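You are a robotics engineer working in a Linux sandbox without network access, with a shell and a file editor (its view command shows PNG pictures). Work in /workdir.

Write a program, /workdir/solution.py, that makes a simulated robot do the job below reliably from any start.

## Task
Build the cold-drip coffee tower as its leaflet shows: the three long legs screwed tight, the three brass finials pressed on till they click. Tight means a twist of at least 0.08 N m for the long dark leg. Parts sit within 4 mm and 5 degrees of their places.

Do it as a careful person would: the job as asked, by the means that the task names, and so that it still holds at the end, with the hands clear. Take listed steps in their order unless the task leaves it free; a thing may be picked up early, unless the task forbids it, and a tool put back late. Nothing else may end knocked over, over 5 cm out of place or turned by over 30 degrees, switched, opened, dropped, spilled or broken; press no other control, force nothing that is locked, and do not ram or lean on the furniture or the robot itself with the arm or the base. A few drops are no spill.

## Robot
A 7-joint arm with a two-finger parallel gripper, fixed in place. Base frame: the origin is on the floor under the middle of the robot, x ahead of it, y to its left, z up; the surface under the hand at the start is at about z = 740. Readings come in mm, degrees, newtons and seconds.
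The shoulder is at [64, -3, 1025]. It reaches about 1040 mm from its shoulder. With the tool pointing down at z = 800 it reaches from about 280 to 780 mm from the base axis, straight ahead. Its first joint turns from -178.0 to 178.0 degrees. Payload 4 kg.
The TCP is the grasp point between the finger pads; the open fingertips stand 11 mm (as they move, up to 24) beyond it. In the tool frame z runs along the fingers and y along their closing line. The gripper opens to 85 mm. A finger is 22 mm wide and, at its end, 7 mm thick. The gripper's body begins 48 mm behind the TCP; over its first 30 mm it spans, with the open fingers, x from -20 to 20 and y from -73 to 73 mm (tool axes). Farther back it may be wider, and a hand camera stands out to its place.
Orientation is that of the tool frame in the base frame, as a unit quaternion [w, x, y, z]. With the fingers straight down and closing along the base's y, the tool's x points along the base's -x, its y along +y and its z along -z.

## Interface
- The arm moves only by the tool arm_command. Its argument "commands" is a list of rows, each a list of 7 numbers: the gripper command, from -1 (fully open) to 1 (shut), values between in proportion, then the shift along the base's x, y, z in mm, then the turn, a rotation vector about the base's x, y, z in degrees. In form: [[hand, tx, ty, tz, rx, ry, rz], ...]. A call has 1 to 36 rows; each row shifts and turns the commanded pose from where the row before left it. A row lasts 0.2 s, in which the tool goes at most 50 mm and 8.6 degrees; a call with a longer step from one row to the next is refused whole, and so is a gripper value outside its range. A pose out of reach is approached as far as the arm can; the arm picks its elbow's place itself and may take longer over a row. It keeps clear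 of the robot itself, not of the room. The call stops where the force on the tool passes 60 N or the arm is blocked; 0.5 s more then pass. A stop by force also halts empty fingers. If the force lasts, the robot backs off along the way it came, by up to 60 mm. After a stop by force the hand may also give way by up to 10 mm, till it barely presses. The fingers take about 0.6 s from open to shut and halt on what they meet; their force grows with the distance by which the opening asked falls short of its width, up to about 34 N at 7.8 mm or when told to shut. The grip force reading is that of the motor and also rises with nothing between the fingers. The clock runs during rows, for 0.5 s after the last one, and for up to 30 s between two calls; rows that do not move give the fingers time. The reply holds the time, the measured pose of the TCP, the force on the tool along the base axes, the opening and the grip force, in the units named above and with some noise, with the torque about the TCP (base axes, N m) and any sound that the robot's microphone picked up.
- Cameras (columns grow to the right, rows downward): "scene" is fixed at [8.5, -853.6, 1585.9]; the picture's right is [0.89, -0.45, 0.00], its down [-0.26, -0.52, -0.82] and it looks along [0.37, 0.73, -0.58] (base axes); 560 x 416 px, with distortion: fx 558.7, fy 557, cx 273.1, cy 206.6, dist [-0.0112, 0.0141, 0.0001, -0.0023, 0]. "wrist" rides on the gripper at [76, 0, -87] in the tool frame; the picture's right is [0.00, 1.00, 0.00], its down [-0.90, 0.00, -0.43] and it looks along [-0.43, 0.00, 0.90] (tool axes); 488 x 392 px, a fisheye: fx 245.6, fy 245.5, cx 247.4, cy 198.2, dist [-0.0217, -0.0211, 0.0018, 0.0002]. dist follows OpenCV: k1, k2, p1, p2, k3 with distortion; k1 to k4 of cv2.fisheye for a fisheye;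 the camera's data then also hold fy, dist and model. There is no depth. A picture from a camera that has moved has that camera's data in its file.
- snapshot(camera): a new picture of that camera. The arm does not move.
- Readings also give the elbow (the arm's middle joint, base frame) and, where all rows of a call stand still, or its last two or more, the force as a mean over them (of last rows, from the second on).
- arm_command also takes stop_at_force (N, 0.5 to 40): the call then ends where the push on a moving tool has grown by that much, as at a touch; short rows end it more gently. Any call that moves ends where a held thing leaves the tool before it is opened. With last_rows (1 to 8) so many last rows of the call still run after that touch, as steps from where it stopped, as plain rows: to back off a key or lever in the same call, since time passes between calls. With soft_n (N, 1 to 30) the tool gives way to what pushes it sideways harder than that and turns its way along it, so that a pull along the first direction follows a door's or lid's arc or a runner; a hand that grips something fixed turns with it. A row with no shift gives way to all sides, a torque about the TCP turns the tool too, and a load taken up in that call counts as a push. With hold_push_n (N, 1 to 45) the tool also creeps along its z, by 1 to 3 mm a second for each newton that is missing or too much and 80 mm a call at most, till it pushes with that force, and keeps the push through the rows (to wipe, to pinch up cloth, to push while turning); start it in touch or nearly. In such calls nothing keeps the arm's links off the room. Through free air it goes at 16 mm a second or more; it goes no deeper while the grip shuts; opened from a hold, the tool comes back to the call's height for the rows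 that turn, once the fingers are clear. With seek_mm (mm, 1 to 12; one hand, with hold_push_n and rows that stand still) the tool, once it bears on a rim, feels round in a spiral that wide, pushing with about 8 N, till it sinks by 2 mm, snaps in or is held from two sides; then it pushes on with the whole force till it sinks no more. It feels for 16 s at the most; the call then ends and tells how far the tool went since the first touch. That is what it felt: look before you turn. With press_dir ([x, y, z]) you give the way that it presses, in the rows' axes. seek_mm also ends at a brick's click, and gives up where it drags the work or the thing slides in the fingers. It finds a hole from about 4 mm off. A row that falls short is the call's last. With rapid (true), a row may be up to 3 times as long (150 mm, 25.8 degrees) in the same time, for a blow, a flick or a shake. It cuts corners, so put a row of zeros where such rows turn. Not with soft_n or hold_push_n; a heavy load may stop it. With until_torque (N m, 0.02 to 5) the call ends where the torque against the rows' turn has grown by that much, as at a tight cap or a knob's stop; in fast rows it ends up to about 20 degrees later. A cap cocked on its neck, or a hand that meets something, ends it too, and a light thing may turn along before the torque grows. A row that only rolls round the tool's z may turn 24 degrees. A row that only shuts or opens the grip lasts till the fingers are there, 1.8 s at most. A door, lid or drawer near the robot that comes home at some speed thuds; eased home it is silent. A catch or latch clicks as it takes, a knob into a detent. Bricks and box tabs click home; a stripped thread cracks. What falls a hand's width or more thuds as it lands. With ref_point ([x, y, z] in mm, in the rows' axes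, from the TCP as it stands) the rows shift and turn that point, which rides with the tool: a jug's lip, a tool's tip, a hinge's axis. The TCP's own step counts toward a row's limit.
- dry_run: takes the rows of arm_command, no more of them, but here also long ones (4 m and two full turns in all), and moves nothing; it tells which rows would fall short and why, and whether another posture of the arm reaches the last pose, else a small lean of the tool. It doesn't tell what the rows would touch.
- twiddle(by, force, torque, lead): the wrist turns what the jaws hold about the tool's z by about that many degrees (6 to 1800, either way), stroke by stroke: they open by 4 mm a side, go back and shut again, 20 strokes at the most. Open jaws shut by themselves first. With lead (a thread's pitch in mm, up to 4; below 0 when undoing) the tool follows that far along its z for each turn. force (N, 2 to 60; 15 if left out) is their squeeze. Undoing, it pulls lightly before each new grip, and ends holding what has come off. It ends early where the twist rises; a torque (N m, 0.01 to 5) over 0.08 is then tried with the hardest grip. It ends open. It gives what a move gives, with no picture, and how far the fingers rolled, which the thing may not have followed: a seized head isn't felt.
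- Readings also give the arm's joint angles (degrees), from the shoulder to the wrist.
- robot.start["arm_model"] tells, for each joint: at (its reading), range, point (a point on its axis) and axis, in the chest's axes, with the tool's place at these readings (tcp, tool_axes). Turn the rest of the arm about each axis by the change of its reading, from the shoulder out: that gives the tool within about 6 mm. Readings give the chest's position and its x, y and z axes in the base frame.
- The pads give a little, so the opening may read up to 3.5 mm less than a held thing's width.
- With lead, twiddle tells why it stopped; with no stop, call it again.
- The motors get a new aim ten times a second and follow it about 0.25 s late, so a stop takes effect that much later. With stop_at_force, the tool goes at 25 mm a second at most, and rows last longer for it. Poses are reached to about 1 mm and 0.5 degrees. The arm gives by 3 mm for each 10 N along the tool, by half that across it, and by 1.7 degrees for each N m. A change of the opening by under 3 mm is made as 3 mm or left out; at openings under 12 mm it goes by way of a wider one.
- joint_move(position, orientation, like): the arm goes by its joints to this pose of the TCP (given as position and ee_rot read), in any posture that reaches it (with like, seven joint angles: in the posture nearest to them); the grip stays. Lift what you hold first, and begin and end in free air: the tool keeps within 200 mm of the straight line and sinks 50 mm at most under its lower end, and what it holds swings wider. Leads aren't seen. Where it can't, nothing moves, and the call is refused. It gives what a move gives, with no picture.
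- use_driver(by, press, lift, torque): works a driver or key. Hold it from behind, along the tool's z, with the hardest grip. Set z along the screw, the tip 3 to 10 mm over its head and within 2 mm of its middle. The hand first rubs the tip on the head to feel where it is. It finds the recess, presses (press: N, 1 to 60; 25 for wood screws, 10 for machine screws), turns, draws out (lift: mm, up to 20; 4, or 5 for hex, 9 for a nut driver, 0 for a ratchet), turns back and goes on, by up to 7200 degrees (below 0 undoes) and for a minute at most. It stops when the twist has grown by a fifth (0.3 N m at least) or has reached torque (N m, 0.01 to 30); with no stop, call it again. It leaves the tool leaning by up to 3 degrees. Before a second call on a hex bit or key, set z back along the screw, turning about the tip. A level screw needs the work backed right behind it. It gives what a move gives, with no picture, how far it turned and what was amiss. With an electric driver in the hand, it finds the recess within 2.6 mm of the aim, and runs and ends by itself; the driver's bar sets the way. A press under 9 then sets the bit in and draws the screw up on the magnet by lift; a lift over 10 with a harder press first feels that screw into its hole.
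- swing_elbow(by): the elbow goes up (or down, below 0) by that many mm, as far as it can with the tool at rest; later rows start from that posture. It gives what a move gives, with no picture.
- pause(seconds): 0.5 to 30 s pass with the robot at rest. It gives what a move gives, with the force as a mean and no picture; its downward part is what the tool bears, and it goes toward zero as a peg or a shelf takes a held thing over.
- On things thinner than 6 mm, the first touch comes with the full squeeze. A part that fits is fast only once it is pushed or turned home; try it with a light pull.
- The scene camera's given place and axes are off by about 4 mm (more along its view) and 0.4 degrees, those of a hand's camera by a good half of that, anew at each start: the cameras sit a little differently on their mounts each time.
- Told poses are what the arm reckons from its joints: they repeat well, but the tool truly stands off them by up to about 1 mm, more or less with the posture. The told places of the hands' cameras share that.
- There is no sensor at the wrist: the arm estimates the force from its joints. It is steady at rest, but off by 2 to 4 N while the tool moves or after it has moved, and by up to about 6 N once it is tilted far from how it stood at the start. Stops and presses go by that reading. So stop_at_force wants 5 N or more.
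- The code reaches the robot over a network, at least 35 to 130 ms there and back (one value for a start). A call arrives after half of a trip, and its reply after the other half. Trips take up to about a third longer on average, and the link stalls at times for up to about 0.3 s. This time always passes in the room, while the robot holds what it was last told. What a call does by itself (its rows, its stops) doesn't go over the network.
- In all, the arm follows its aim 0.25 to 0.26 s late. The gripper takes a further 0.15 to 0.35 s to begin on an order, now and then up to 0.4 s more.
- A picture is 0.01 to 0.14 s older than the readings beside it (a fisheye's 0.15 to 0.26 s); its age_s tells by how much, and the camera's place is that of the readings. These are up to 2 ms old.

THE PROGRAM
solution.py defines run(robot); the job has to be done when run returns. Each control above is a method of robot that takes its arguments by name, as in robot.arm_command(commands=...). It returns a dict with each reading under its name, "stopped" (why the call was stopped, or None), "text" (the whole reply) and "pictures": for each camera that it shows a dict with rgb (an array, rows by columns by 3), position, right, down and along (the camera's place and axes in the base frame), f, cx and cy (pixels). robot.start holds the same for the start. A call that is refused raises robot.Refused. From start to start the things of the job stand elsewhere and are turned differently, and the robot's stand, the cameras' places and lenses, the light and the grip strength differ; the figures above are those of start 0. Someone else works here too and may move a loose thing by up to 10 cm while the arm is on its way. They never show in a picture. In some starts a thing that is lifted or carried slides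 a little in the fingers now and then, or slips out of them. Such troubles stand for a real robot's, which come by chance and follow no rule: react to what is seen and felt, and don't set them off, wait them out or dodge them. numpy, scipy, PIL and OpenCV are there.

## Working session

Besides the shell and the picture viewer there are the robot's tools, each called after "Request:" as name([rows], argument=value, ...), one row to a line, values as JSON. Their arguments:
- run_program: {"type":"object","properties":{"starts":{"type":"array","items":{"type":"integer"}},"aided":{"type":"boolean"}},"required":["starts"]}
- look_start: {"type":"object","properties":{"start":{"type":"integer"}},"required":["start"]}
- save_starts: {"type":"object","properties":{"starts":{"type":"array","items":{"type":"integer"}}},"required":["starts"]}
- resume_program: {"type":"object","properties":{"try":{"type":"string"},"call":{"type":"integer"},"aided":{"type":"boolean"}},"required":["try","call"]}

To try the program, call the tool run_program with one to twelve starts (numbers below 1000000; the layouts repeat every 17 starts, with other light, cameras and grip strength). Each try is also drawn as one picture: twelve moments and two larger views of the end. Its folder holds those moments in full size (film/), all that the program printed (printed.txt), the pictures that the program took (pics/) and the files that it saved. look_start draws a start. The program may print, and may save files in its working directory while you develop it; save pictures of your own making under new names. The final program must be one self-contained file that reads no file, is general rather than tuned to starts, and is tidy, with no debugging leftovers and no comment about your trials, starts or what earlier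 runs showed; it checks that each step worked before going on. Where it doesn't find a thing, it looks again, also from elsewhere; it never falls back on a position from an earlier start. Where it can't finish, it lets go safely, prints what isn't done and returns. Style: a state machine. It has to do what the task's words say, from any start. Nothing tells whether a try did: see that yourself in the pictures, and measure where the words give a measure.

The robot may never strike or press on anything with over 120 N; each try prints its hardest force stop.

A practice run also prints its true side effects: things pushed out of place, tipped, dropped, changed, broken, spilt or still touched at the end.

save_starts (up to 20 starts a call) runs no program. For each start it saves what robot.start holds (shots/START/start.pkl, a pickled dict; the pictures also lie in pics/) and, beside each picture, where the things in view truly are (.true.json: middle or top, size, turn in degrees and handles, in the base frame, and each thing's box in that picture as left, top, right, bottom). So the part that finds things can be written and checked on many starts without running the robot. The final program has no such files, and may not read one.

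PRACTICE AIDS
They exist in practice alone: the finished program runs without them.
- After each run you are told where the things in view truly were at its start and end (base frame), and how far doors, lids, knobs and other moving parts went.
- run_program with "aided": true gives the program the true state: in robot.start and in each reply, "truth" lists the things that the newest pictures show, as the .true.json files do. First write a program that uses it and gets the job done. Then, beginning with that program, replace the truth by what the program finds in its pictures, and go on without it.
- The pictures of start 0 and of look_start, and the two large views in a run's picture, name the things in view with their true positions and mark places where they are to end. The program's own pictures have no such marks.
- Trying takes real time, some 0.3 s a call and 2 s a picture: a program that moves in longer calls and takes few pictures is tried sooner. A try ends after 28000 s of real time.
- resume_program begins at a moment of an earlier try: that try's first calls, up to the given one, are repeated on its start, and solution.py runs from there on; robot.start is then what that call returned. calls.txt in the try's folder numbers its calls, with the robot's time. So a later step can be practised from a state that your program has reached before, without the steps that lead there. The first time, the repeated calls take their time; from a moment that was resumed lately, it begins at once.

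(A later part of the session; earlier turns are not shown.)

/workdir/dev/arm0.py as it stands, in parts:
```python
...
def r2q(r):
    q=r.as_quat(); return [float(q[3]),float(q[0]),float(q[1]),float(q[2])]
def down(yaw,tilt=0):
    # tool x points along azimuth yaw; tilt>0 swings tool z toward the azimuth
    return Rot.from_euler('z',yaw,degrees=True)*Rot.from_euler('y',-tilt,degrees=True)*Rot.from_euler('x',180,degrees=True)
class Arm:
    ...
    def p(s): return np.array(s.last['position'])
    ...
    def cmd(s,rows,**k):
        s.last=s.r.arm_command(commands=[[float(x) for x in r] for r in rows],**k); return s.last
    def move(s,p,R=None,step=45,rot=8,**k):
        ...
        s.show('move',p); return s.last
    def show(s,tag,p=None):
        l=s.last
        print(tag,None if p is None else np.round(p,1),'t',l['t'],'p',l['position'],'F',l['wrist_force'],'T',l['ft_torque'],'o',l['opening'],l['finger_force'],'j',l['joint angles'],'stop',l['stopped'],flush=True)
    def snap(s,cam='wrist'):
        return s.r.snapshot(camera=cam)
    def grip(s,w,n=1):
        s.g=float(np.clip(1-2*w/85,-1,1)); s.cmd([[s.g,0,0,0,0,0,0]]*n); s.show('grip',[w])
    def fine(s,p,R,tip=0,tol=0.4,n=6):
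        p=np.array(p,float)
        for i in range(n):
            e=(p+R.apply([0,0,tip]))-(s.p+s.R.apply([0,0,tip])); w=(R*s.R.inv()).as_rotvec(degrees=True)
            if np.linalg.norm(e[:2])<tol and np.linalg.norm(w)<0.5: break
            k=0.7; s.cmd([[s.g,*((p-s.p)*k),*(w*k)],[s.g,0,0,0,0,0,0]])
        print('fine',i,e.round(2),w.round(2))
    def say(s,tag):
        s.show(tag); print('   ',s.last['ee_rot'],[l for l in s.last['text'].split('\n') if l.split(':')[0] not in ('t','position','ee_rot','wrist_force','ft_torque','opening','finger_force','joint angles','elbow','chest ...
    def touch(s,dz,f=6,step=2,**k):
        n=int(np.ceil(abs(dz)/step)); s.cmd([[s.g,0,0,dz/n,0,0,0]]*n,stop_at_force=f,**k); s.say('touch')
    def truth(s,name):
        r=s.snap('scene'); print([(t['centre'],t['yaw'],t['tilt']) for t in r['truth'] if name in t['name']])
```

View /workdir/tmp/a.png

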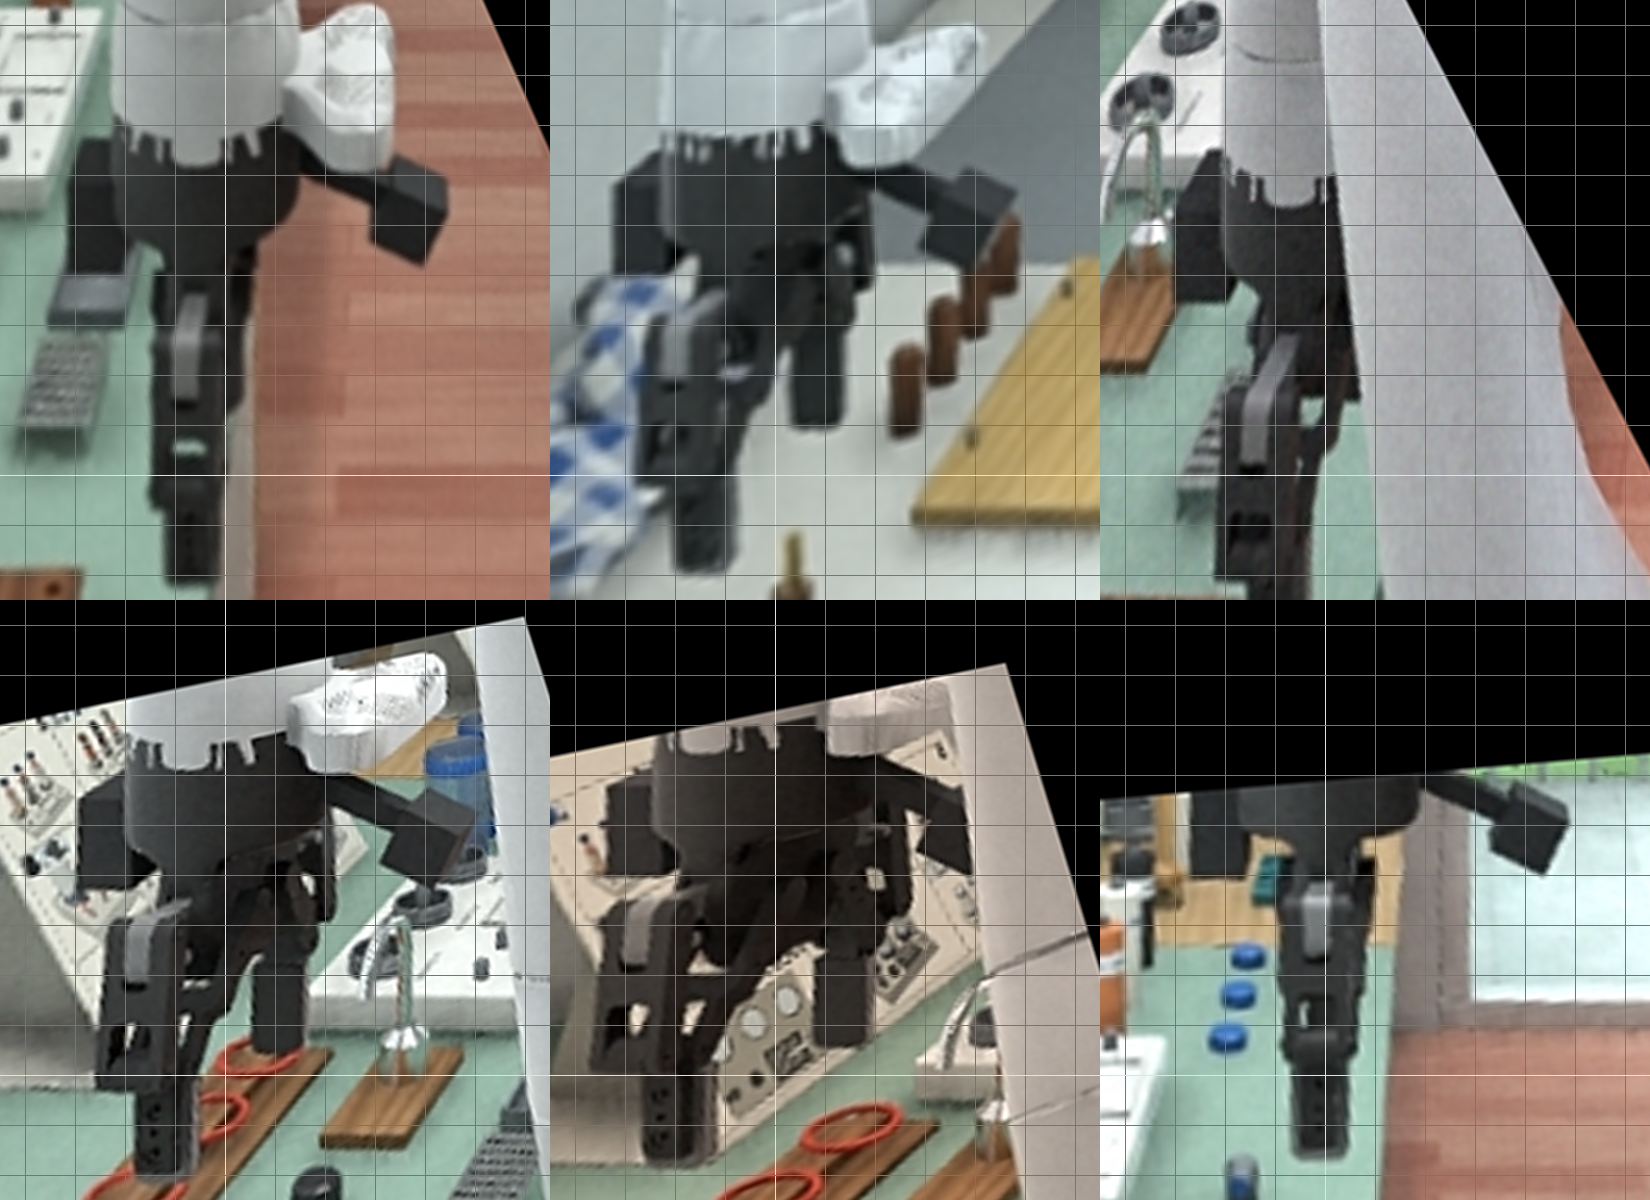

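View /workdir/tmp/b.png

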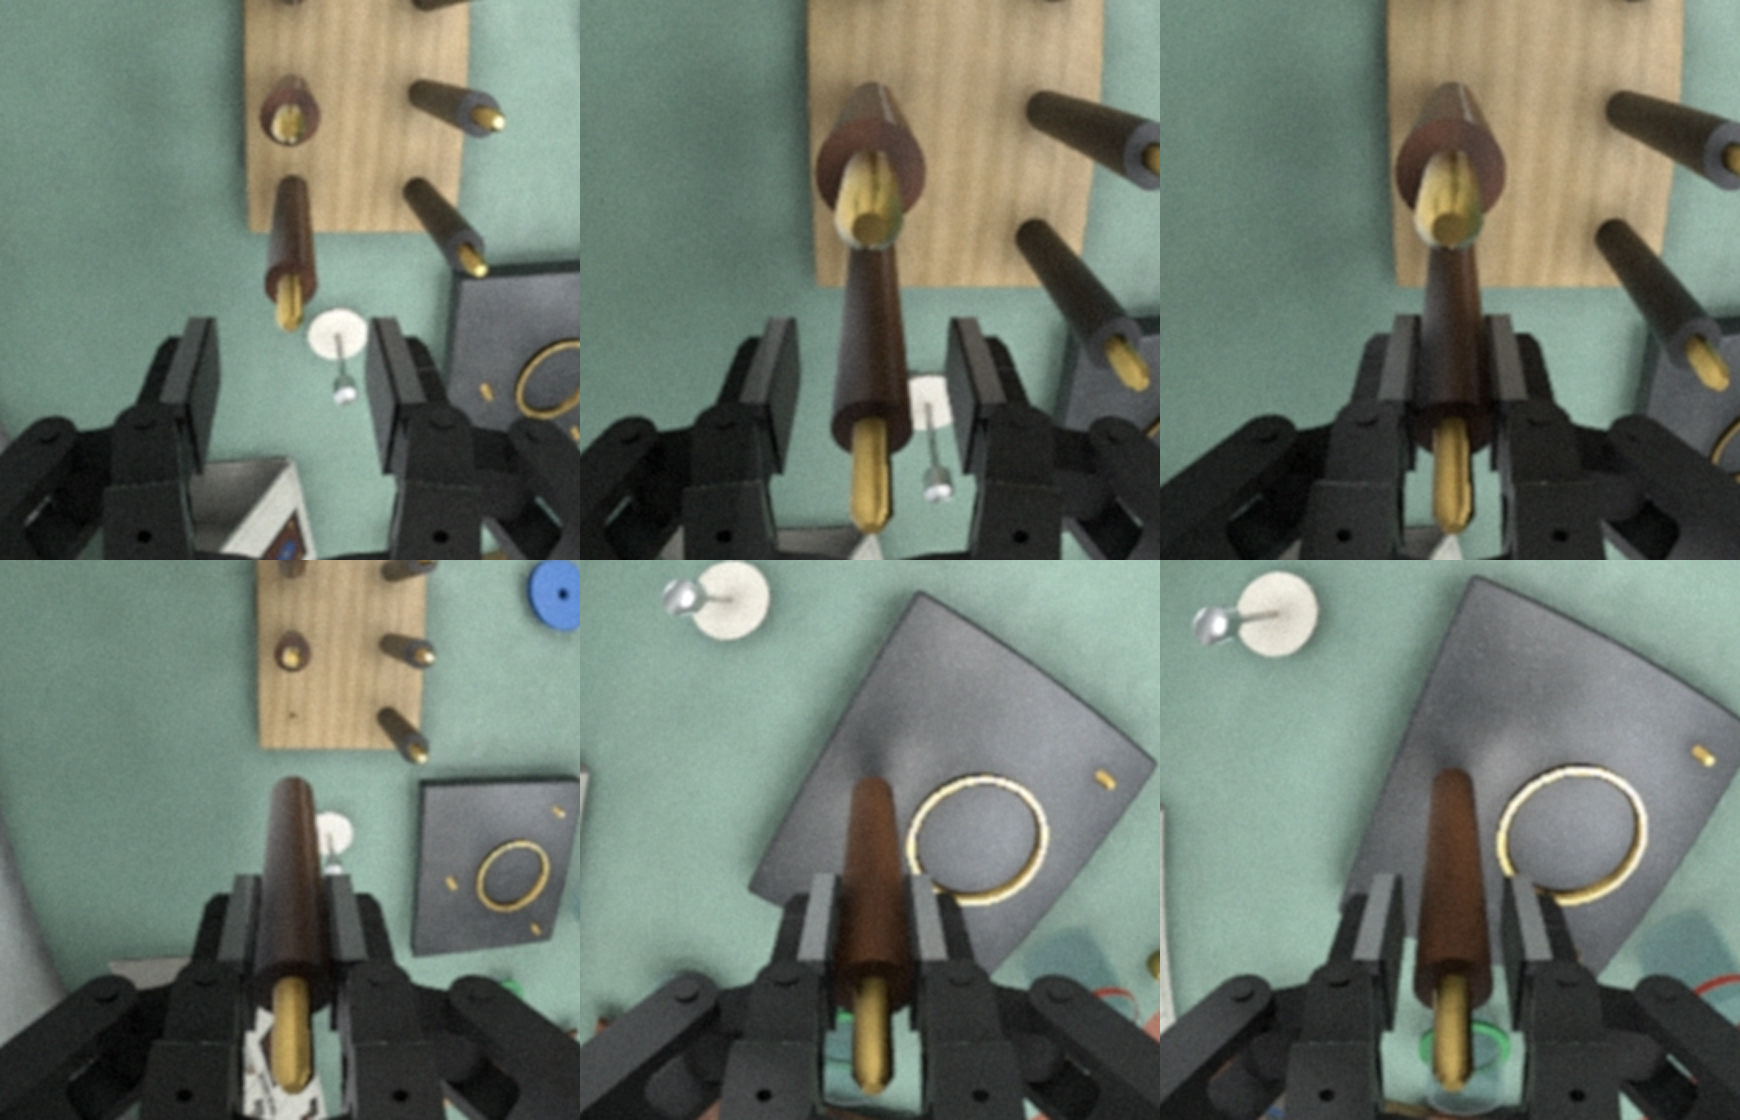

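```bash
cd /workdir; cat >> dev/arm0.py <<'EOF'
def tip(w): return 11+np.sqrt(57.15**2-(w/2-5.44)**2)-43.5-0.4
B=np.array([475.75,144.9]); STUD=[B+[57.6,0.1],B+[-34.6,59.3],B+[-34.3,-59.5]]
def pick(a,xy,z,yaw,w0,hi=1020,w=0):
    R=down(yaw); a.move([*a.p[:2],hi]); a.grip(w0); a.move([*xy,hi],R); a.move([*xy,z+60],R); a.snap(); a.move([*xy,z],R,step=20); a.fine([*xy,z],R)
    a.grip(w); a.cmd([[a.g,0,0,3,0,0,0]]*8); a.say('lift'); a.move([*xy,hi]); a.snap()
def over(a,xy,z,yaw,tipl=20):
    R=down(yaw); a.move([*xy,a.p[2]],R); a.move([*xy,z],R,step=25); a.fine([*xy,z],R,tipl); a.snap()
EOF
sed -i 's/    def show(s,tag,p=None):/    def show(s,tag,p=None):\n        if tag=="move" and not s.last["stopped"] and np.linalg.norm(s.p-p)<2.5: return/' dev/arm0.py
cat dev/arm0.py > solution.py; cat >> solution.py <<'EOF'
def run(robot):
    a=Arm(robot); a.g=1-2*26.5/85
    a.last=robot.pause(seconds=0.5)
    # break-loose test
    a.grip(0); a.say('closed')
    for i in range(8):
        a.cmd([[1,0,0,0,0,0,0.5],[1,0,0,0,0,0,0],[1,0,0,0,0,0,0]]); a.say('undo')
    a.truth('long')
    a.last=robot.twiddle(by=360,force=20,torque=0.2,lead=1.0); a.say('twiddle'); a.truth('long')
    a.g=1-2*26.5/85
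    for L,S in (((653,-51),STUD[1]),((649.3,-105.7),STUD[2])):
        pick(a,L,858,-94,40)
        over(a,S,885,-20,104); a.touch(-30,step=1); a.truth('long')
        a.last=robot.twiddle(by=1800,force=20,torque=0.2,lead=1.0); a.say('twiddle'); a.truth('long'); a.g=1-2*26.5/85
    pick(a,(362,195),815,0,80); over(a,B,850,0,75); a.touch(-25,step=1); a.grip(70); a.truth('beaker')
    pick(a,(372,-186),748+tip(58),0,80); over(a,B,880,0); a.touch(-30,step=1); a.grip(70); a.truth('funnel')
    ex=np.array([np.cos(np.radians(2)),np.sin(np.radians(2))])
    pick(a,np.array([385,465])+ex*(47.7-11.5),755+tip(52),-88,66); a.truth('plate'); over(a,B+[47.7,0],930,-90); a.touch(-40,step=1); a.truth('plate'); a.snap()
EOF
```

```text
(no output)
```

Request:
resume_program(try="004_start0", call=47, aided=true)

```text
start 0: the program crashed; ended at 419 s after 69 calls; force stops 0; side effects: none; picture: runs/005_start0/film.png
truly, at the start (base frame, mm): walnut plate middle [385.0, 465.0, 762.0], turned -88.0 degrees; walnut plate middle [555.0, 470.0, 762.0], turned -88.0 degrees; short black post middle [587.0, 8.0, 806.0], turned -94.0 degrees; short black post middle [583.0, -47.0, 806.0], turned -94.0 degrees; short black post middle [580.0, -102.0, 806.0], turned -94.0 degrees; red banded beaker middle [362.0, 195.0, 777.0], turned 97.0 degrees; red funnel lid middle [372.0, -186.0, 747.0], turned 72.0 degrees; green flanged cylinder middle [458.0, 305.0, 769.0], turned 111.0 degrees; stalked filter disc middle [634.0, 105.0, 775.0], turned -26.0 degrees; blue banded tank middle [560.0, 342.0, 780.0], turned -13.0 degrees; blue tank lid middle [440.0, -94.0, 747.0], turned -66.0 degrees; valve pin middle [337.0, -9.0, 804.0], turned -118.0 degrees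; long dark leg middle [657.0, 4.0, 824.0], turned -94.0 degrees; brass finial middle [291.0, -90.0, 750.0], turned 9.0 degrees; long dark leg middle [653.0, -51.0, 824.0], turned -94.0 degrees; brass finial middle [286.0, 94.0, 750.0], turned -138.0 degrees
truly, at the end (base frame, mm): walnut plate middle [385.0, 465.0, 762.0], turned -88.0 degrees; walnut plate middle [555.0, 470.0, 762.0], turned -88.0 degrees; short black post middle [587.0, 8.0, 806.0], turned -94.0 degrees; short black post middle [583.0, -47.0, 806.0], turned -94.0 degrees; short black post middle [580.0, -102.0, 806.0], turned -94.0 degrees; red banded beaker middle [362.0, 195.0, 777.0], turned 97.0 degrees; red funnel lid middle [372.0, -186.0, 747.0], turned 72.0 degrees; green flanged cylinder middle [458.0, 305.0, 769.0], turned 111.0 degrees; stalked filter disc middle [634.0, 105.0, 775.0], turned -26.0 degrees; blue banded tank middle [560.0, 342.0, 780.0], turned -13.0 degrees; blue tank lid middle [440.0, -94.0, 747.0], turned -66.0 degrees; valve pin middle [337.0, -9.0, 804.0], turned -118.0 degrees; long dark leg middle [533.0, 145.0, 834.0], turned -58.0 degrees; brass finial middle [291.0, -90.0, 750.0], turned 9.0 degrees; long dark leg middle [440.0, 205.0, 836.0], turned 170.0 degrees; brass finial middle [286.0, 94.0, 750.0], turned -138.0 degrees
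 lies on the row's line, as far along as the tool got"]
[([533.0, 145.0, 834.0], -58.0, 0), ([440.0, 205.0, 836.0], 170.0, 0)]
twiddle None t 413.0 p [440.7, 84.9, 874.7] F [-0.5, -0.2, -0.7] T [0.14, -0.01, -0.11] o 26.5 0.0 j [60.1, 41.9, 74.4, 113.7, -46.5, 62.1, -175.3] stop None
    [0.003, 0.265, 0.964, -0.001] ['mean force: [-0.38, -0.37, -0.61]', 'fingers rolled: 910.0', 'strokes: 6']
[([533.0, 145.0, 834.0], -58.0, 0), ([440.0, 205.0, 836.0], 170.0, 0)]
grip [80] t 416.3 p [440.7, 84.5, 1019.6] F [0.8, -0.1, 1.3] T [0.15, 0.24, -0.06] o 80.8 0.0 j [68.1, 42.7, 100.6, 98.8, -41.8, 90.2, -175.3] stop None
move [ 362  195 1020] t 417.5 p [430.2, 99.2, 1019.0] F [0.8, -0.2, 0.4] T [0.21, 0.2, 0.06] o 80.8 0.1 j [60.2, 66.7, 126.2, 99.7, -57.3, 117.5, -174.9] stop None
move [362 195 875] t 418.3 p [429.7, 98.4, 1018.4] F [0.3, 0.3, 0.9] T [0.08, 0.17, -0.03] o 80.8 0.2 j [60.0, 66.7, 126.1, 99.9, -57.3, 117.6, -175.3] stop None
move [362 195 815] t 419.2 p [428.2, 97.9, 1017.8] F [0.3, -0.1, 1.4] T [0.22, 0.13, 0.07] o 80.8 0.1 j [60.1, 66.8, 126.3, 100.2, -57.2, 117.5, -175.5] stop None
Traceback (most recent call last):
  File "solution.py", line 69, in run
    pick(a,(362,195),815,0,80); over(a,B,850,0,75); a.touch(-25,step=1); a.grip(70); a.truth('beaker')
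    ~~~~^^^^^^^^^^^^^^^^^^^^^^
  File "solution.py", line 51, in pick
    R=down(yaw); a.move([*a.p[:2],hi]); a.grip(w0); a.move([*xy,hi],R); a.move([*xy,z+60],R); a.snap(); a.move([*xy,z],R,step=20); a.fine([*xy,z],R)
                                                                                                                                   ~~~~~~^^^^^^^^^^^
  File "solution.py", line 40, in fine
    k=0.7; s.cmd([[s.g,*((p-s.p)*k),*(w*k)],[s.g,0,0,0,0,0,0]])
           ~~~~~^^^^^^^^^^^^^^^^^^^^^^^^^^^^^^^^^^^^^^^^^^^^^^^
  File "solution.py", line 17, in cmd
    s.last=s.r.arm_command(commands=[[float(x) for x in r] for r in rows],**k); return s.last
           ~~~~~~~~~~~~~~~^^^^^^^^^^^^^^^^^^^^^^^^^^^^^^^^^^^^^^^^^^^^^^^^^^^^
Refused: row 1 steps farther than a row can; nothing moved
```

```bash
cd /workdir; d=$(ls -d /workdir/runs/* | tail -1); grep -v "^  File\|^    [a-z~]" $d/printed.txt | sed 's/ stop None//; s/stopped in row.*//' | cut -c1-200 | head -48
```

```text
grip [0] t 206.5 p [534.0, 144.2, 869.5] F [1.0, -1.1, 1.2] T [0.17, 0.23, -0.06] o 18.1 34.6 j [27.2, 36.2, 18.6, 91.7, -15.9, 55.1, -69.8]
closed None t 206.5 p [534.0, 144.2, 869.5] F [1.0, -1.1, 1.2] T [0.17, 0.23, -0.06] o 18.1 34.6 j [27.2, 36.2, 18.6, 91.7, -15.9, 55.1, -69.8]
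    [-0.01, 0.833, -0.553, -0.015] ['mean force: [1.22, -1.24, 1.2]', "joints allow a turn about the tool's z of: [140.0, -310.0]"]
undo None t 207.7 p [534.0, 144.2, 869.5] F [1.1, -1.1, 1.0] T [0.23, 0.27, -0.13] o 18.1 33.6 j [27.1, 36.1, 18.6, 91.7, -15.8, 55.1, -69.6]
    [-0.01, 0.834, -0.552, -0.015] ['mean force: [1.06, -1.14, 1.13]', "joints allow a turn about the tool's z of: [140.0, -310.0]"]
undo None t 208.9 p [534.0, 144.2, 869.5] F [1.0, -0.9, 0.9] T [0.16, 0.2, -0.14] o 18.1 34.0 j [27.1, 36.1, 18.5, 91.7, -15.8, 55.1, -69.3]
    [-0.01, 0.836, -0.548, -0.015] ['mean force: [1.06, -1.11, 1.01]', "joints allow a turn about the tool's z of: [140.0, -310.0]"]
undo None t 210.1 p [534.0, 144.2, 869.5] F [1.3, -1.0, 1.0] T [0.18, 0.26, -0.14] o 18.1 33.7 j [27.0, 36.1, 18.3, 91.7, -15.7, 55.1, -68.9]
    [-0.01, 0.838, -0.545, -0.015] ['mean force: [1.21, -1.03, 1.06]', "joints allow a turn about the tool's z of: [140.0, -310.0]"]
undo None t 211.4 p [534.0, 144.2, 869.5] F [1.6, -0.9, 0.9] T [0.17, 0.29, -0.11] o 18.1 33.8 j [26.9, 36.1, 18.2, 91.7, -15.6, 55.1, -68.5]
    [-0.01, 0.84, -0.542, -0.015] ['mean force: [1.44, -0.87, 0.95]', "joints allow a turn about the tool's z of: [140.0, -310.0]"]
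undo None t 212.6 p [534.0, 144.2, 869.5] F [1.7, -0.8, 0.8] T [0.14, 0.3, -0.1] o 18.1 33.9 j [26.8, 36.1, 18.0, 91.6, -15.5, 55.1, -67.9]
    [-0.01, 0.843, -0.537, -0.015] ['mean force: [1.43, -0.7, 0.91]', "joints allow a turn about the tool's z of: [140.0, -310.0]"]
undo None t 213.8 p [534.0, 144.2, 869.5] F [1.3, -0.7, 0.8] T [0.14, 0.24, -0.16] o 18.1 34.0 j [26.7, 36.1, 17.9, 91.6, -15.4, 55.1, -67.6]
    [-0.01, 0.845, -0.534, -0.016] ['mean force: [1.35, -0.69, 1.02]', "joints allow a turn about the tool's z of: [140.0, -300.0]"]
undo None t 215.0 p [534.0, 144.2, 869.6] F [1.5, -0.8, 1.0] T [0.16, 0.3, -0.1] o 18.1 33.7 j [26.7, 36.1, 17.8, 91.6, -15.3, 55.1, -67.2]
    [-0.01, 0.847, -0.531, -0.015] ['mean force: [1.42, -0.71, 1.12]', "joints allow a turn about the tool's z of: [140.0, -300.0]"]
undo None t 216.2 p [534.0, 144.2, 869.6] F [1.6, -0.7, 1.2] T [0.12, 0.34, -0.05] o 18.1 34.0 j [26.6, 36.1, 17.6, 91.6, -15.2, 55.1, -66.7]
    [-0.01, 0.851, -0.525, -0.016] ['mean force: [1.53, -0.72, 1.03]', "joints allow a turn about the tool's z of: [140.0, -300.0]"]
[([533.0, 145.0, 834.0], -53.0, 0), ([653.0, -51.0, 824.0], -94.0, 0)]
twiddle None t 228.2 p [534.0, 143.5, 869.6] F [0.8, -1.7, 0.8] T [0.26, 0.09, 0.08] o 27.3 0.1 j [29.6, 36.4, 22.6, 92.1, -18.7, 55.4, -82.7] stop the twist at the wrist rose to the torque asked for
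    [-0.01, 0.752, -0.659, -0.016] ['mean force: [0.82, -1.78, 0.66]', 'fingers rolled: 13.0', 'strokes: 2', 'stopped: the twist at the wrist rose to the torque asked for']
[([533.0, 145.0, 834.0], -58.0, 0), ([653.0, -51.0, 824.0], -94.0, 0)]
grip [40] t 231.7 p [533.6, 143.8, 1018.9] F [-0.3, -0.6, 1.4] T [0.11, 0.03, 0.04] o 40.3 0.2 j [30.9, 27.6, 25.2, 77.2, -13.8, 78.2, -87.7]
fine 5 [0.4 0.2 0.6] [ 0.33  0.15 -0.27]
grip [0] t 244.8 p [652.9, -51.1, 858.1] F [0.3, -0.4, 1.2] T [0.17, 0.18, 0.01] o 17.6 33.9 j [7.1, 49.5, 25.6, 68.7, -21.4, 66.5, -75.1]
lift None t 247.7 p [652.2, -50.4, 880.5] F [1.1, -0.9, 0.7] T [0.18, 0.26, 0.06] o 17.6 33.9 j [7.2, 48.0, 26.0, 67.2, -20.8, 69.4, -75.7]
    [0.002, -0.681, 0.733, 0.003] ["joints allow a turn about the tool's z of: [120.0, -290.0]"]
fine 5 [-0.35 -0.3   0.1 ] [-0.   0.  -0.3]
touch None t 263.9 p [441.1, 204.6, 877.3] F [0.0, -1.2, 0.0] T [0.3, 0.07, 0.06] o 17.6 33.7 j [33.6, 28.2, 8.1, 103.7, -5.4, 48.8, -43.0] stop 
    [-0.001, 0.984, -0.176, -0.004] ["joints allow a turn about the tool's z of: [190.0, -280.0]", "
[([533.0, 145.0, 834.0], -58.0, 0), ([441.0, 205.0, 844.0], -20.0, 0)]
twiddle None t 326.3 p [440.4, 204.9, 875.7] F [0.2, -1.1, 0.3] T [0.21, 0.1, 0.03] o 26.5 0.1 j [71.1, 43.2, 68.9, 106.2, -45.5, 63.0, -175.3]
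    [0.008, 0.091, 0.996, 0.0] ['mean force: [0.37, -1.15, 0.39]', 'fingers rolled: 890.0', 'strokes: 6']
[([533.0, 145.0, 834.0], -58.0, 0), ([440.0, 205.0, 836.0], 170.0, 0)]
grip [40] t 329.1 p [440.0, 205.0, 1020.1] F [1.2, -1.3, -0.8] T [0.24, 0.27, 0.03] o 40.3 0.0 j [78.5, 42.8, 93.2, 91.9, -42.9, 89.8, -175.4]
fine 1 [-0.3  0.2  0.3] [ 0.25  0.07 -0.03]
grip [0] t 337.3 p [649.3, -106.2, 858.0] F [0.8, -1.6, -0.1] T [0.32, 0.22, -0.09] o 17.6 34.0 j [11.6, 55.0, 49.1, 68.4, -40.5, 73.4, -58.4]
lift None t 340.2 p [649.4, -105.9, 881.0] F [1.2, -0.8, 0.0] T [0.17, 0.19, -0.01] o 17.6 33.9 j [11.5, 53.5, 49.5, 66.6, -39.3, 76.0, -59.4]
    [0.001, -0.682, 0.731, 0.001] ["joints allow a turn about the tool's z of: [130.0, -280.0]"]
fine 2 [-0.05  0.14  0.2 ] [0.02 0.11 0.04]
touch None t 351.3 p [441.3, 85.4, 876.3] F [1.0, -1.1, 1.0] T [0.16, 0.23, 0.03] o 17.6 33.9 j [39.1, 26.7, 36.4, 112.3, -20.8, 48.0, -11.4] stop 
    [0.002, 0.985, -0.174, -0.002] ["joints allow a turn about the tool's z of: [210.0, -270.0]", "
[([533.0, 145.0, 834.0], -58.0, 0), ([440.0, 205.0, 836.0], 170.0, 0)]
twiddle None t 413.0 p [440.7, 84.9, 874.7] F [-0.5, -0.2, -0.7] T [0.14, -0.01, -0.11] o 26.5 0.0 j [60.1, 41.9, 74.4, 113.7, -46.5, 62.1, -175.3]
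    [0.003, 0.265, 0.964, -0.001] ['mean force: [-0.38, -0.37, -0.61]', 'fingers rolled: 910.0', 'strokes: 6']
[([533.0, 145.0, 834.0], -58.0, 0), ([440.0, 205.0, 836.0], 170.0, 0)]
grip [80] t 416.3 p [440.7, 84.5, 1019.6] F [0.8, -0.1, 1.3] T [0.15, 0.24, -0.06] o 80.8 0.0 j [68.1, 42.7, 100.6, 98.8, -41.8, 90.2, -175.3]
```

```bash
cd /workdir; grep -n twiddle runs/004_start0/calls.txt; cat dev/arm0.py > solution.py; cat >> solution.py <<'EOF'
def run(robot):
    a=Arm(robot); a.g=1-2*26.5/85
    a.last=robot.twiddle(by=320,force=20,torque=0.15,lead=1.0); a.say('tw')
    a.grip(0)
    def st(d,n,every=1):
        for i in range(n):
            a.cmd([[1,0,0,0,0,0,d],[1,0,0,0,0,0,0]]); T=[a.last['ft_torque'][2]]
            for k in range(3): a.cmd([[1,0,0,0,0,0,0]]); T.append(a.last['ft_torque'][2])
            x=a.R.apply([1,0,0]); r=a.snap('scene')
            print(d,'hand',round(np.degrees(np.arctan2(x[1],x[0])),1),'Tz',np.round(np.mean(T),3),'Fz',a.last['wrist_force'][2],[(t['centre'][2],t['yaw']) for t in r['truth'] if 'long' in t['name']][0], [l for l in a.last['text'].split('\n') if 'sound' in l or 'hear' in l])
    st(-3,20); st(2,14)
    a.say('end')
EOF
```

```text
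35:35 78.7 s twiddle
37:37 110.7 s twiddle
39:39 142.4 s twiddle
41:41 180.7 s twiddle
43:43 192.4 s twiddle
45:45 204.0 s twiddle
```

```bash
cd /workdir; ls runs; tail -15 solution.py
```

```text
002_start0
003_start0
004_start0
005_start0
    a.grip(w); a.cmd([[a.g,0,0,3,0,0,0]]*8); a.say('lift'); a.move([*xy,hi]); a.snap()
def over(a,xy,z,yaw,tipl=20):
    R=down(yaw); a.move([*xy,a.p[2]],R); a.move([*xy,z],R,step=25); a.fine([*xy,z],R,tipl); a.snap()
def run(robot):
    a=Arm(robot); a.g=1-2*26.5/85
    a.last=robot.twiddle(by=320,force=20,torque=0.15,lead=1.0); a.say('tw')
    a.grip(0)
    def st(d,n,every=1):
        for i in range(n):
            a.cmd([[1,0,0,0,0,0,d],[1,0,0,0,0,0,0]]); T=[a.last['ft_torque'][2]]
            for k in range(3): a.cmd([[1,0,0,0,0,0,0]]); T.append(a.last['ft_torque'][2])
            x=a.R.apply([1,0,0]); r=a.snap('scene')
            print(d,'hand',round(np.degrees(np.arctan2(x[1],x[0])),1),'Tz',np.round(np.mean(T),3),'Fz',a.last['wrist_force'][2],[(t['centre'][2],t['yaw']) for t in r['truth'] if 'long' in t['name']][0], [l for l in a.last['text'].split('\n') if 'sound' in l or 'hear' in l])
    st(-3,20); st(2,14)
    a.say('end')
```

Request:
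resume_program(try="004_start0", call=40, aided=true)

```text
start 0: the program ran to its end; ended at 293 s after 172 calls; force stops 0; side effects: tower leg is still touched; picture: runs/006_start0/film.png
truly, at the start (base frame, mm): walnut plate middle [385.0, 465.0, 762.0], turned -88.0 degrees; walnut plate middle [555.0, 470.0, 762.0], turned -88.0 degrees; short black post middle [587.0, 8.0, 806.0], turned -94.0 degrees; short black post middle [583.0, -47.0, 806.0], turned -94.0 degrees; short black post middle [580.0, -102.0, 806.0], turned -94.0 degrees; red banded beaker middle [362.0, 195.0, 777.0], turned 97.0 degrees; red funnel lid middle [372.0, -186.0, 747.0], turned 72.0 degrees; green flanged cylinder middle [458.0, 305.0, 769.0], turned 111.0 degrees; stalked filter disc middle [634.0, 105.0, 775.0], turned -26.0 degrees; blue banded tank middle [560.0, 342.0, 780.0], turned -13.0 degrees; blue tank lid middle [440.0, -94.0, 747.0], turned -66.0 degrees; valve pin middle [337.0, -9.0, 804.0], turned -118.0 degrees; long dark leg middle [657.0, 4.0, 824.0], turned -94.0 degrees; brass finial middle [291.0, -90.0, 750.0], turned 9.0 degrees; long dark leg middle [653.0, -51.0, 824.0], turned -94.0 degrees; brass finial middle [286.0, 94.0, 750.0], turned -138.0 degrees
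truly, at the end (base frame, mm): walnut plate middle [385.0, 465.0, 762.0], turned -88.0 degrees; walnut plate middle [555.0, 470.0, 762.0], turned -88.0 degrees; short black post middle [587.0, 8.0, 806.0], turned -94.0 degrees; short black post middle [583.0, -47.0, 806.0], turned -94.0 degrees; short black post middle [580.0, -102.0, 806.0], turned -94.0 degrees; red banded beaker middle [362.0, 195.0, 777.0], turned 97.0 degrees; red funnel lid middle [372.0, -186.0, 747.0], turned 72.0 degrees; green flanged cylinder middle [458.0, 305.0, 769.0], turned 111.0 degrees; stalked filter disc middle [634.0, 105.0, 775.0], turned -26.0 degrees; blue banded tank middle [560.0, 342.0, 780.0], turned -13.0 degrees; blue tank lid middle [440.0, -94.0, 747.0], turned -66.0 degrees; valve pin middle [337.0, -9.0, 804.0], turned -118.0 degrees; long dark leg middle [533.0, 145.0, 834.0], turned -31.0 degrees; brass finial middle [291.0, -90.0, 750.0], turned 9.0 degrees; long dark leg middle [653.0, -51.0, 824.0], turned -94.0 degrees; brass finial middle [286.0, 94.0, 750.0], turned -138.0 degrees
tw None t 173.4 p [533.7, 144.5, 869.6] F [0.3, -1.4, 0.5] T [0.28, 0.06, 0.05] o 26.5 0.0 j [20.2, 36.0, 6.9, 90.5, -6.8, 55.0, -31.4] stop None
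    [-0.008, 0.983, -0.181, -0.014] ['mean force: [0.38, -1.44, 0.42]', 'fingers rolled: 320.0', 'strokes: 4']
grip [0] t 174.7 p [533.8, 144.5, 869.6] F [0.4, -1.4, 0.6] T [0.25, 0.08, 0.03] o 17.6 34.6 j [20.2, 36.0, 6.9, 90.5, -6.8, 55.0, -31.4] stop None
-3 hand -23.6 Tz 0.103 Fz 0.7 (834.0, -24.0) []
-3 hand -26.7 Tz 0.112 Fz 0.4 (834.0, -27.0) []
-3 hand -29.5 Tz 0.032 Fz 0.8 (834.0, -30.0) []
-3 hand -32.5 Tz 0.082 Fz 0.3 (834.0, -33.0) []
-3 hand -35.5 Tz 0.012 Fz -0.5 (834.0, -36.0) []
-3 hand -38.3 Tz 0.115 Fz -0.7 (834.0, -38.0) []
-3 hand -41.6 Tz -0.015 Fz -0.8 (834.0, -42.0) []
-3 hand -44.4 Tz 0.1 Fz -0.9 (834.0, -44.0) []
-3 hand -47.5 Tz 0.098 Fz 0.1 (834.0, -47.0) []
-3 hand -50.4 Tz 0.13 Fz 0.3 (834.0, -50.0) []
-3 hand -53.4 Tz 0.173 Fz 0.5 (834.0, -53.0) []
-3 hand -56.3 Tz 0.122 Fz 0.9 (834.0, -56.0) []
-3 hand -59.3 Tz 0.042 Fz 1.6 (834.0, -58.0) []
-3 hand -62.3 Tz 0.143 Fz 1.7 (834.0, -59.0) []
-3 hand -65.2 Tz 0.222 Fz 1.3 (834.0, -59.0) []
-3 hand -68.3 Tz 0.235 Fz 0.0 (834.0, -59.0) []
-3 hand -71.4 Tz 0.228 Fz 0.5 (834.0, -59.0) []
-3 hand -74.5 Tz 0.152 Fz 0.0 (834.0, -59.0) []
-3 hand -77.5 Tz 0.183 Fz 0.8 (834.0, -59.0) []
-3 hand -80.3 Tz 0.178 Fz 0.6 (834.0, -59.0) []
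2 hand -79.1 Tz -0.145 Fz 0.7 (834.0, -58.0) []
2 hand -76.9 Tz -0.058 Fz 0.6 (834.0, -56.0) []
2 hand -74.8 Tz -0.002 Fz 0.6 (834.0, -54.0) []
2 hand -72.9 Tz -0.15 Fz 0.8 (834.0, -52.0) []
2 hand -70.8 Tz -0.09 Fz 0.8 (834.0, -50.0) []
2 hand -69.0 Tz -0.11 Fz 0.3 (834.0, -48.0) []
2 hand -66.6 Tz -0.048 Fz 1.0 (834.0, -46.0) []
2 hand -64.7 Tz -0.008 Fz 0.7 (834.0, -44.0) []
2 hand -62.7 Tz 0.022 Fz 0.8 (834.0, -41.0) []
2 hand -60.8 Tz -0.03 Fz 0.5 (834.0, -39.0) []
2 hand -58.8 Tz 0.023 Fz 0.4 (834.0, -37.0) []
2 hand -56.7 Tz -0.103 Fz 0.4 (834.0, -35.0) []
2 hand -54.7 Tz -0.055 Fz 0.6 (834.0, -33.0) []
2 hand -52.6 Tz 0.002 Fz 0.3 (834.0, -31.0) []
end None t 292.8 p [533.9, 144.3, 869.5] F [-1.3, 1.1, 0.3] T [0.11, 0.26, 0.0] o 17.6 33.6 j [24.9, 36.1, 14.9, 91.3, -13.1, 55.0, -57.7] stop None
    [-0.01, 0.896, -0.443, -0.016] ['mean force: [-1.27, 1.04, 0.36]', "joints allow a turn about the tool's z of: [160.0, -290.0]"]
```

```bash
cd /workdir; cat >> dev/arm0.py <<'EOF'
def home(a,p,yaw=None):
    az=np.degrees(np.arctan2(p[1],p[0]-60)); yaw=az if yaw is None else yaw
    a.last=a.r.joint_move(position=[float(x) for x in p],orientation=r2q(down(yaw)),like=[float(az),20,0,90,0,70,float(yaw-az)]); a.show('home')
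def push(a,f,n=5,**k):
    a.cmd([[a.g,0,0,0,0,0,0]]*n,hold_push_n=f,**k); a.say('push')
def screw(a,S,az):
    z=a.p[2]; o=1-2*30/85
    a.grip(30)
    for k in range(9):
        a.move([*S,z],down(az+40),rot=8) if k==0 else None
        a.fine([*S,z],down(az+96)) if False else None
        if k==0: a.move([*S,z],down(az+96))
        a.fine([*S,z],down(az+96),0,0.5,3)
        a.grip(0); T=[]
        a.cmd([[1,0,0,-0.5,0,0,0]])
        for j in range(4):
            a.cmd([[1,0,0,0,0,0,-24]]*2); T.append(a.last['ft_torque'][2])
        print('stroke',k,T,a.last['wrist_force'],a.last['joint angles'])
        a.g=o; a.cmd([[o,0,0,0,0,0,0]]+[[o,0,0,0,0,0,24]]*(8 if k<8 else 4))
    a.truth('long')
EOF
sed -i "s/a.show('grip',\[w\])/None/; s/s.show('grip',\[w\])/s.show('grip',[w]) if s.last['finger_force']>3 else None/; s/        print('fine',i,e.round(2),w.round(2))/        if i>4: print('fine',i,e.round(2),w.round(2))/" dev/arm0.py
cat dev/arm0.py > solution.py; cat >> solution.py <<'EOF'
def run(robot):
    a=Arm(robot); a.move(a.p+[0,0,100]); home(a,[480,100,1080])
    for L,S in (((656.6,3.7),STUD[0]),((653,-51),STUD[1]),((649.3,-105.7),STUD[2])):
        pick(a,L,858,-4,40); az=np.degrees(np.arctan2(S[1],S[0]-60))
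        over(a,S,885,az,104); push(a,10); a.truth('long')
        screw(a,S,az)
    a.move([*a.p[:2],1050]); home(a,[480,140,1050])
    pick(a,(362,195),815,0,80); over(a,B,850,0,75); push(a,6); a.grip(70); a.truth('beaker')
    pick(a,(372,-186),748+tip(58),0,80); over(a,B,880,0); push(a,6); a.grip(70); a.truth('funnel')
    ex=np.array([np.cos(np.radians(2)),np.sin(np.radians(2))]); ey=np.array([-ex[1],ex[0]])
    pick(a,np.array([385,465])-ex*11.5-ey*48.4,755+tip(53),2,68); a.truth('plate'); over(a,B+[0,-48.4],930,0); push(a,8); a.truth('plate'); a.snap()
EOF
```

```text
(no output)
```

Request:
run_program(starts=[0], aided=true)

```text
start 0: the program ran to its end; ended at 492 s after 358 calls; force stops 0; side effects: tower shelf is still touched; picture: runs/007_start0/film.png
truly, at the start (base frame, mm): walnut plate middle [385.0, 465.0, 762.0], turned -88.0 degrees; walnut plate middle [555.0, 470.0, 762.0], turned -88.0 degrees; short black post middle [587.0, 8.0, 806.0], turned -94.0 degrees; short black post middle [583.0, -47.0, 806.0], turned -94.0 degrees; short black post middle [580.0, -102.0, 806.0], turned -94.0 degrees; red banded beaker middle [362.0, 195.0, 777.0], turned 97.0 degrees; red funnel lid middle [372.0, -186.0, 747.0], turned 72.0 degrees; green flanged cylinder middle [458.0, 305.0, 769.0], turned 111.0 degrees; stalked filter disc middle [634.0, 105.0, 775.0], turned -26.0 degrees; blue banded tank middle [560.0, 342.0, 780.0], turned -13.0 degrees; blue tank lid middle [440.0, -94.0, 747.0], turned -66.0 degrees; valve pin middle [337.0, -9.0, 804.0], turned -118.0 degrees; long dark leg middle [657.0, 4.0, 824.0], turned -94.0 degrees; brass finial middle [291.0, -90.0, 750.0], turned 9.0 degrees; long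 dark leg middle [653.0, -51.0, 824.0], turned -94.0 degrees; brass finial middle [286.0, 94.0, 750.0], turned -138.0 degrees
truly, at the end (base frame, mm): walnut plate middle [487.0, 146.0, 908.0], turned -90.0 degrees; walnut plate middle [555.0, 470.0, 762.0], turned -88.0 degrees; short black post middle [587.0, 8.0, 806.0], turned -94.0 degrees; short black post middle [583.0, -47.0, 806.0], turned -94.0 degrees; short black post middle [580.0, -102.0, 806.0], turned -94.0 degrees; red banded beaker middle [475.0, 148.0, 800.0], turned 98.0 degrees; red funnel lid middle [476.0, 146.0, 842.0], turned 71.0 degrees; green flanged cylinder middle [458.0, 305.0, 769.0], turned 111.0 degrees; stalked filter disc middle [634.0, 105.0, 775.0], turned -26.0 degrees; blue banded tank middle [560.0, 342.0, 780.0], turned -13.0 degrees; blue tank lid middle [440.0, -94.0, 747.0], turned -66.0 degrees; valve pin middle [337.0, -9.0, 804.0], turned -118.0 degrees; long dark leg middle [533.0, 146.0, 834.0], turned -75.0 degrees; brass finial middle [291.0, -90.0, 750.0], turned 9.0 degrees; long dark leg middle [442.0, 209.0, 834.0], turned -64.0 degrees; brass finial middle [286.0, 94.0, 750.0], turned -138.0 degrees
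grip [0] t 417.1 p [363.2, 196.2, 817.6] F [6.7, 4.2, 20.7] T [-0.04, -0.91, 0.21] o 57.5 33.6 j [33.7, 27.9, 1.3, 121.2, -1.0, 30.5, -31.9] stop None
lift None t 419.3 p [354.8, 191.7, 829.9] F [0.4, 0.7, -0.5] T [-0.02, 0.23, -0.06] o 57.5 33.4 j [32.3, 26.8, 0.4, 119.3, -1.9, 36.4, -30.9] stop None
    [0.005, 1.0, -0.005, -0.024] ["joints allow a turn about the tool's z of: [210.0, -280.0]"]
push None t 430.3 p [476.6, 146.3, 842.8] F [0.8, 1.2, 4.0] T [0.34, 0.14, 0.0] o 57.5 33.7 j [22.2, 32.1, 4.7, 104.6, -4.0, 43.2, -15.6] stop None
    [-0.003, 1.0, -0.003, 0.002] ['mean force: [0.7, 0.36, 2.17]', "joints allow a turn about the tool's z of: [210.0, -250.0]"]
[([475.0, 148.0, 800.0], 98.0, 0)]
move [ 476.6  146.2 1020. ] t 434.1 p [475.7, 144.2, 1018.0] F [-0.5, -0.3, 0.4] T [0.11, 0.01, 0.07] o 70.3 0.1 j [23.0, 19.4, 5.6, 88.0, -1.9, 72.8, -17.5] stop None
fine 5 [0.1  0.3  0.67] [-0.11  0.23  0.23]
grip [0] t 448.8 p [372.0, -186.0, 766.5] F [0.4, -0.1, 0.8] T [0.03, 0.17, -0.01] o 56.7 33.8 j [-22.0, 35.7, 12.5, 122.8, -19.2, 23.1, 50.0] stop None
lift None t 451.0 p [371.5, -186.0, 790.9] F [0.9, -0.1, 0.4] T [0.04, 0.2, -0.07] o 56.7 33.8 j [-20.4, 32.2, 14.6, 122.2, -17.3, 27.4, 48.4] stop None
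    [0.0, 1.0, 0.001, 0.002] ["joints allow a turn about the tool's z of: [280.0, -210.0]"]
fine 5 [ 0.83 -0.2   0.1 ] [-0.   -0.23  0.23]
push None t 466.1 p [476.8, 144.8, 870.1] F [-0.7, -1.2, 0.3] T [0.24, 0.01, 0.04] o 56.7 33.8 j [22.6, 29.7, 5.4, 102.4, -3.7, 48.2, -15.7] stop None
    [0.0, 1.0, -0.002, -0.002] ['mean force: [-0.52, -1.17, 0.5]', "joints allow a turn about the tool's z of: [210.0, -250.0]"]
[([476.0, 146.0, 842.0], 71.0, 10)]
grip [0] t 481.2 p [374.9, 416.4, 775.1] F [1.1, -0.9, 0.9] T [0.2, 0.06, -0.03] o 51.7 34.0 j [52.5, 46.8, -0.7, 89.9, 1.1, 43.4, -51.6] stop None
lift None t 483.4 p [375.7, 416.3, 799.3] F [0.5, -1.3, -1.5] T [0.14, 0.18, 0.01] o 51.7 33.3 j [52.4, 44.4, -0.8, 89.1, 1.1, 46.5, -51.5] stop None
    [0.002, 1.0, 0.018, 0.002] ["joints allow a turn about the tool's z of: [170.0, -270.0]"]
[([384.0, 466.0, 1007.0], -87.0, 0), ([555.0, 470.0, 762.0], -88.0, 0)]
push None t 491.6 p [476.1, 96.5, 920.6] F [-1.5, -2.1, 8.8] T [0.28, 0.35, -0.02] o 51.7 33.0 j [18.3, 23.9, 7.5, 100.9, -3.5, 55.8, -9.5] stop None
    [0.002, 1.0, -0.001, -0.003] ['mean force: [-0.85, -1.9, 3.09]', "joints allow a turn about the tool's z of: [220.0, -250.0]"]
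[([487.0, 146.0, 908.0], -90.0, 1), ([555.0, 470.0, 762.0], -88.0, 0)]
```

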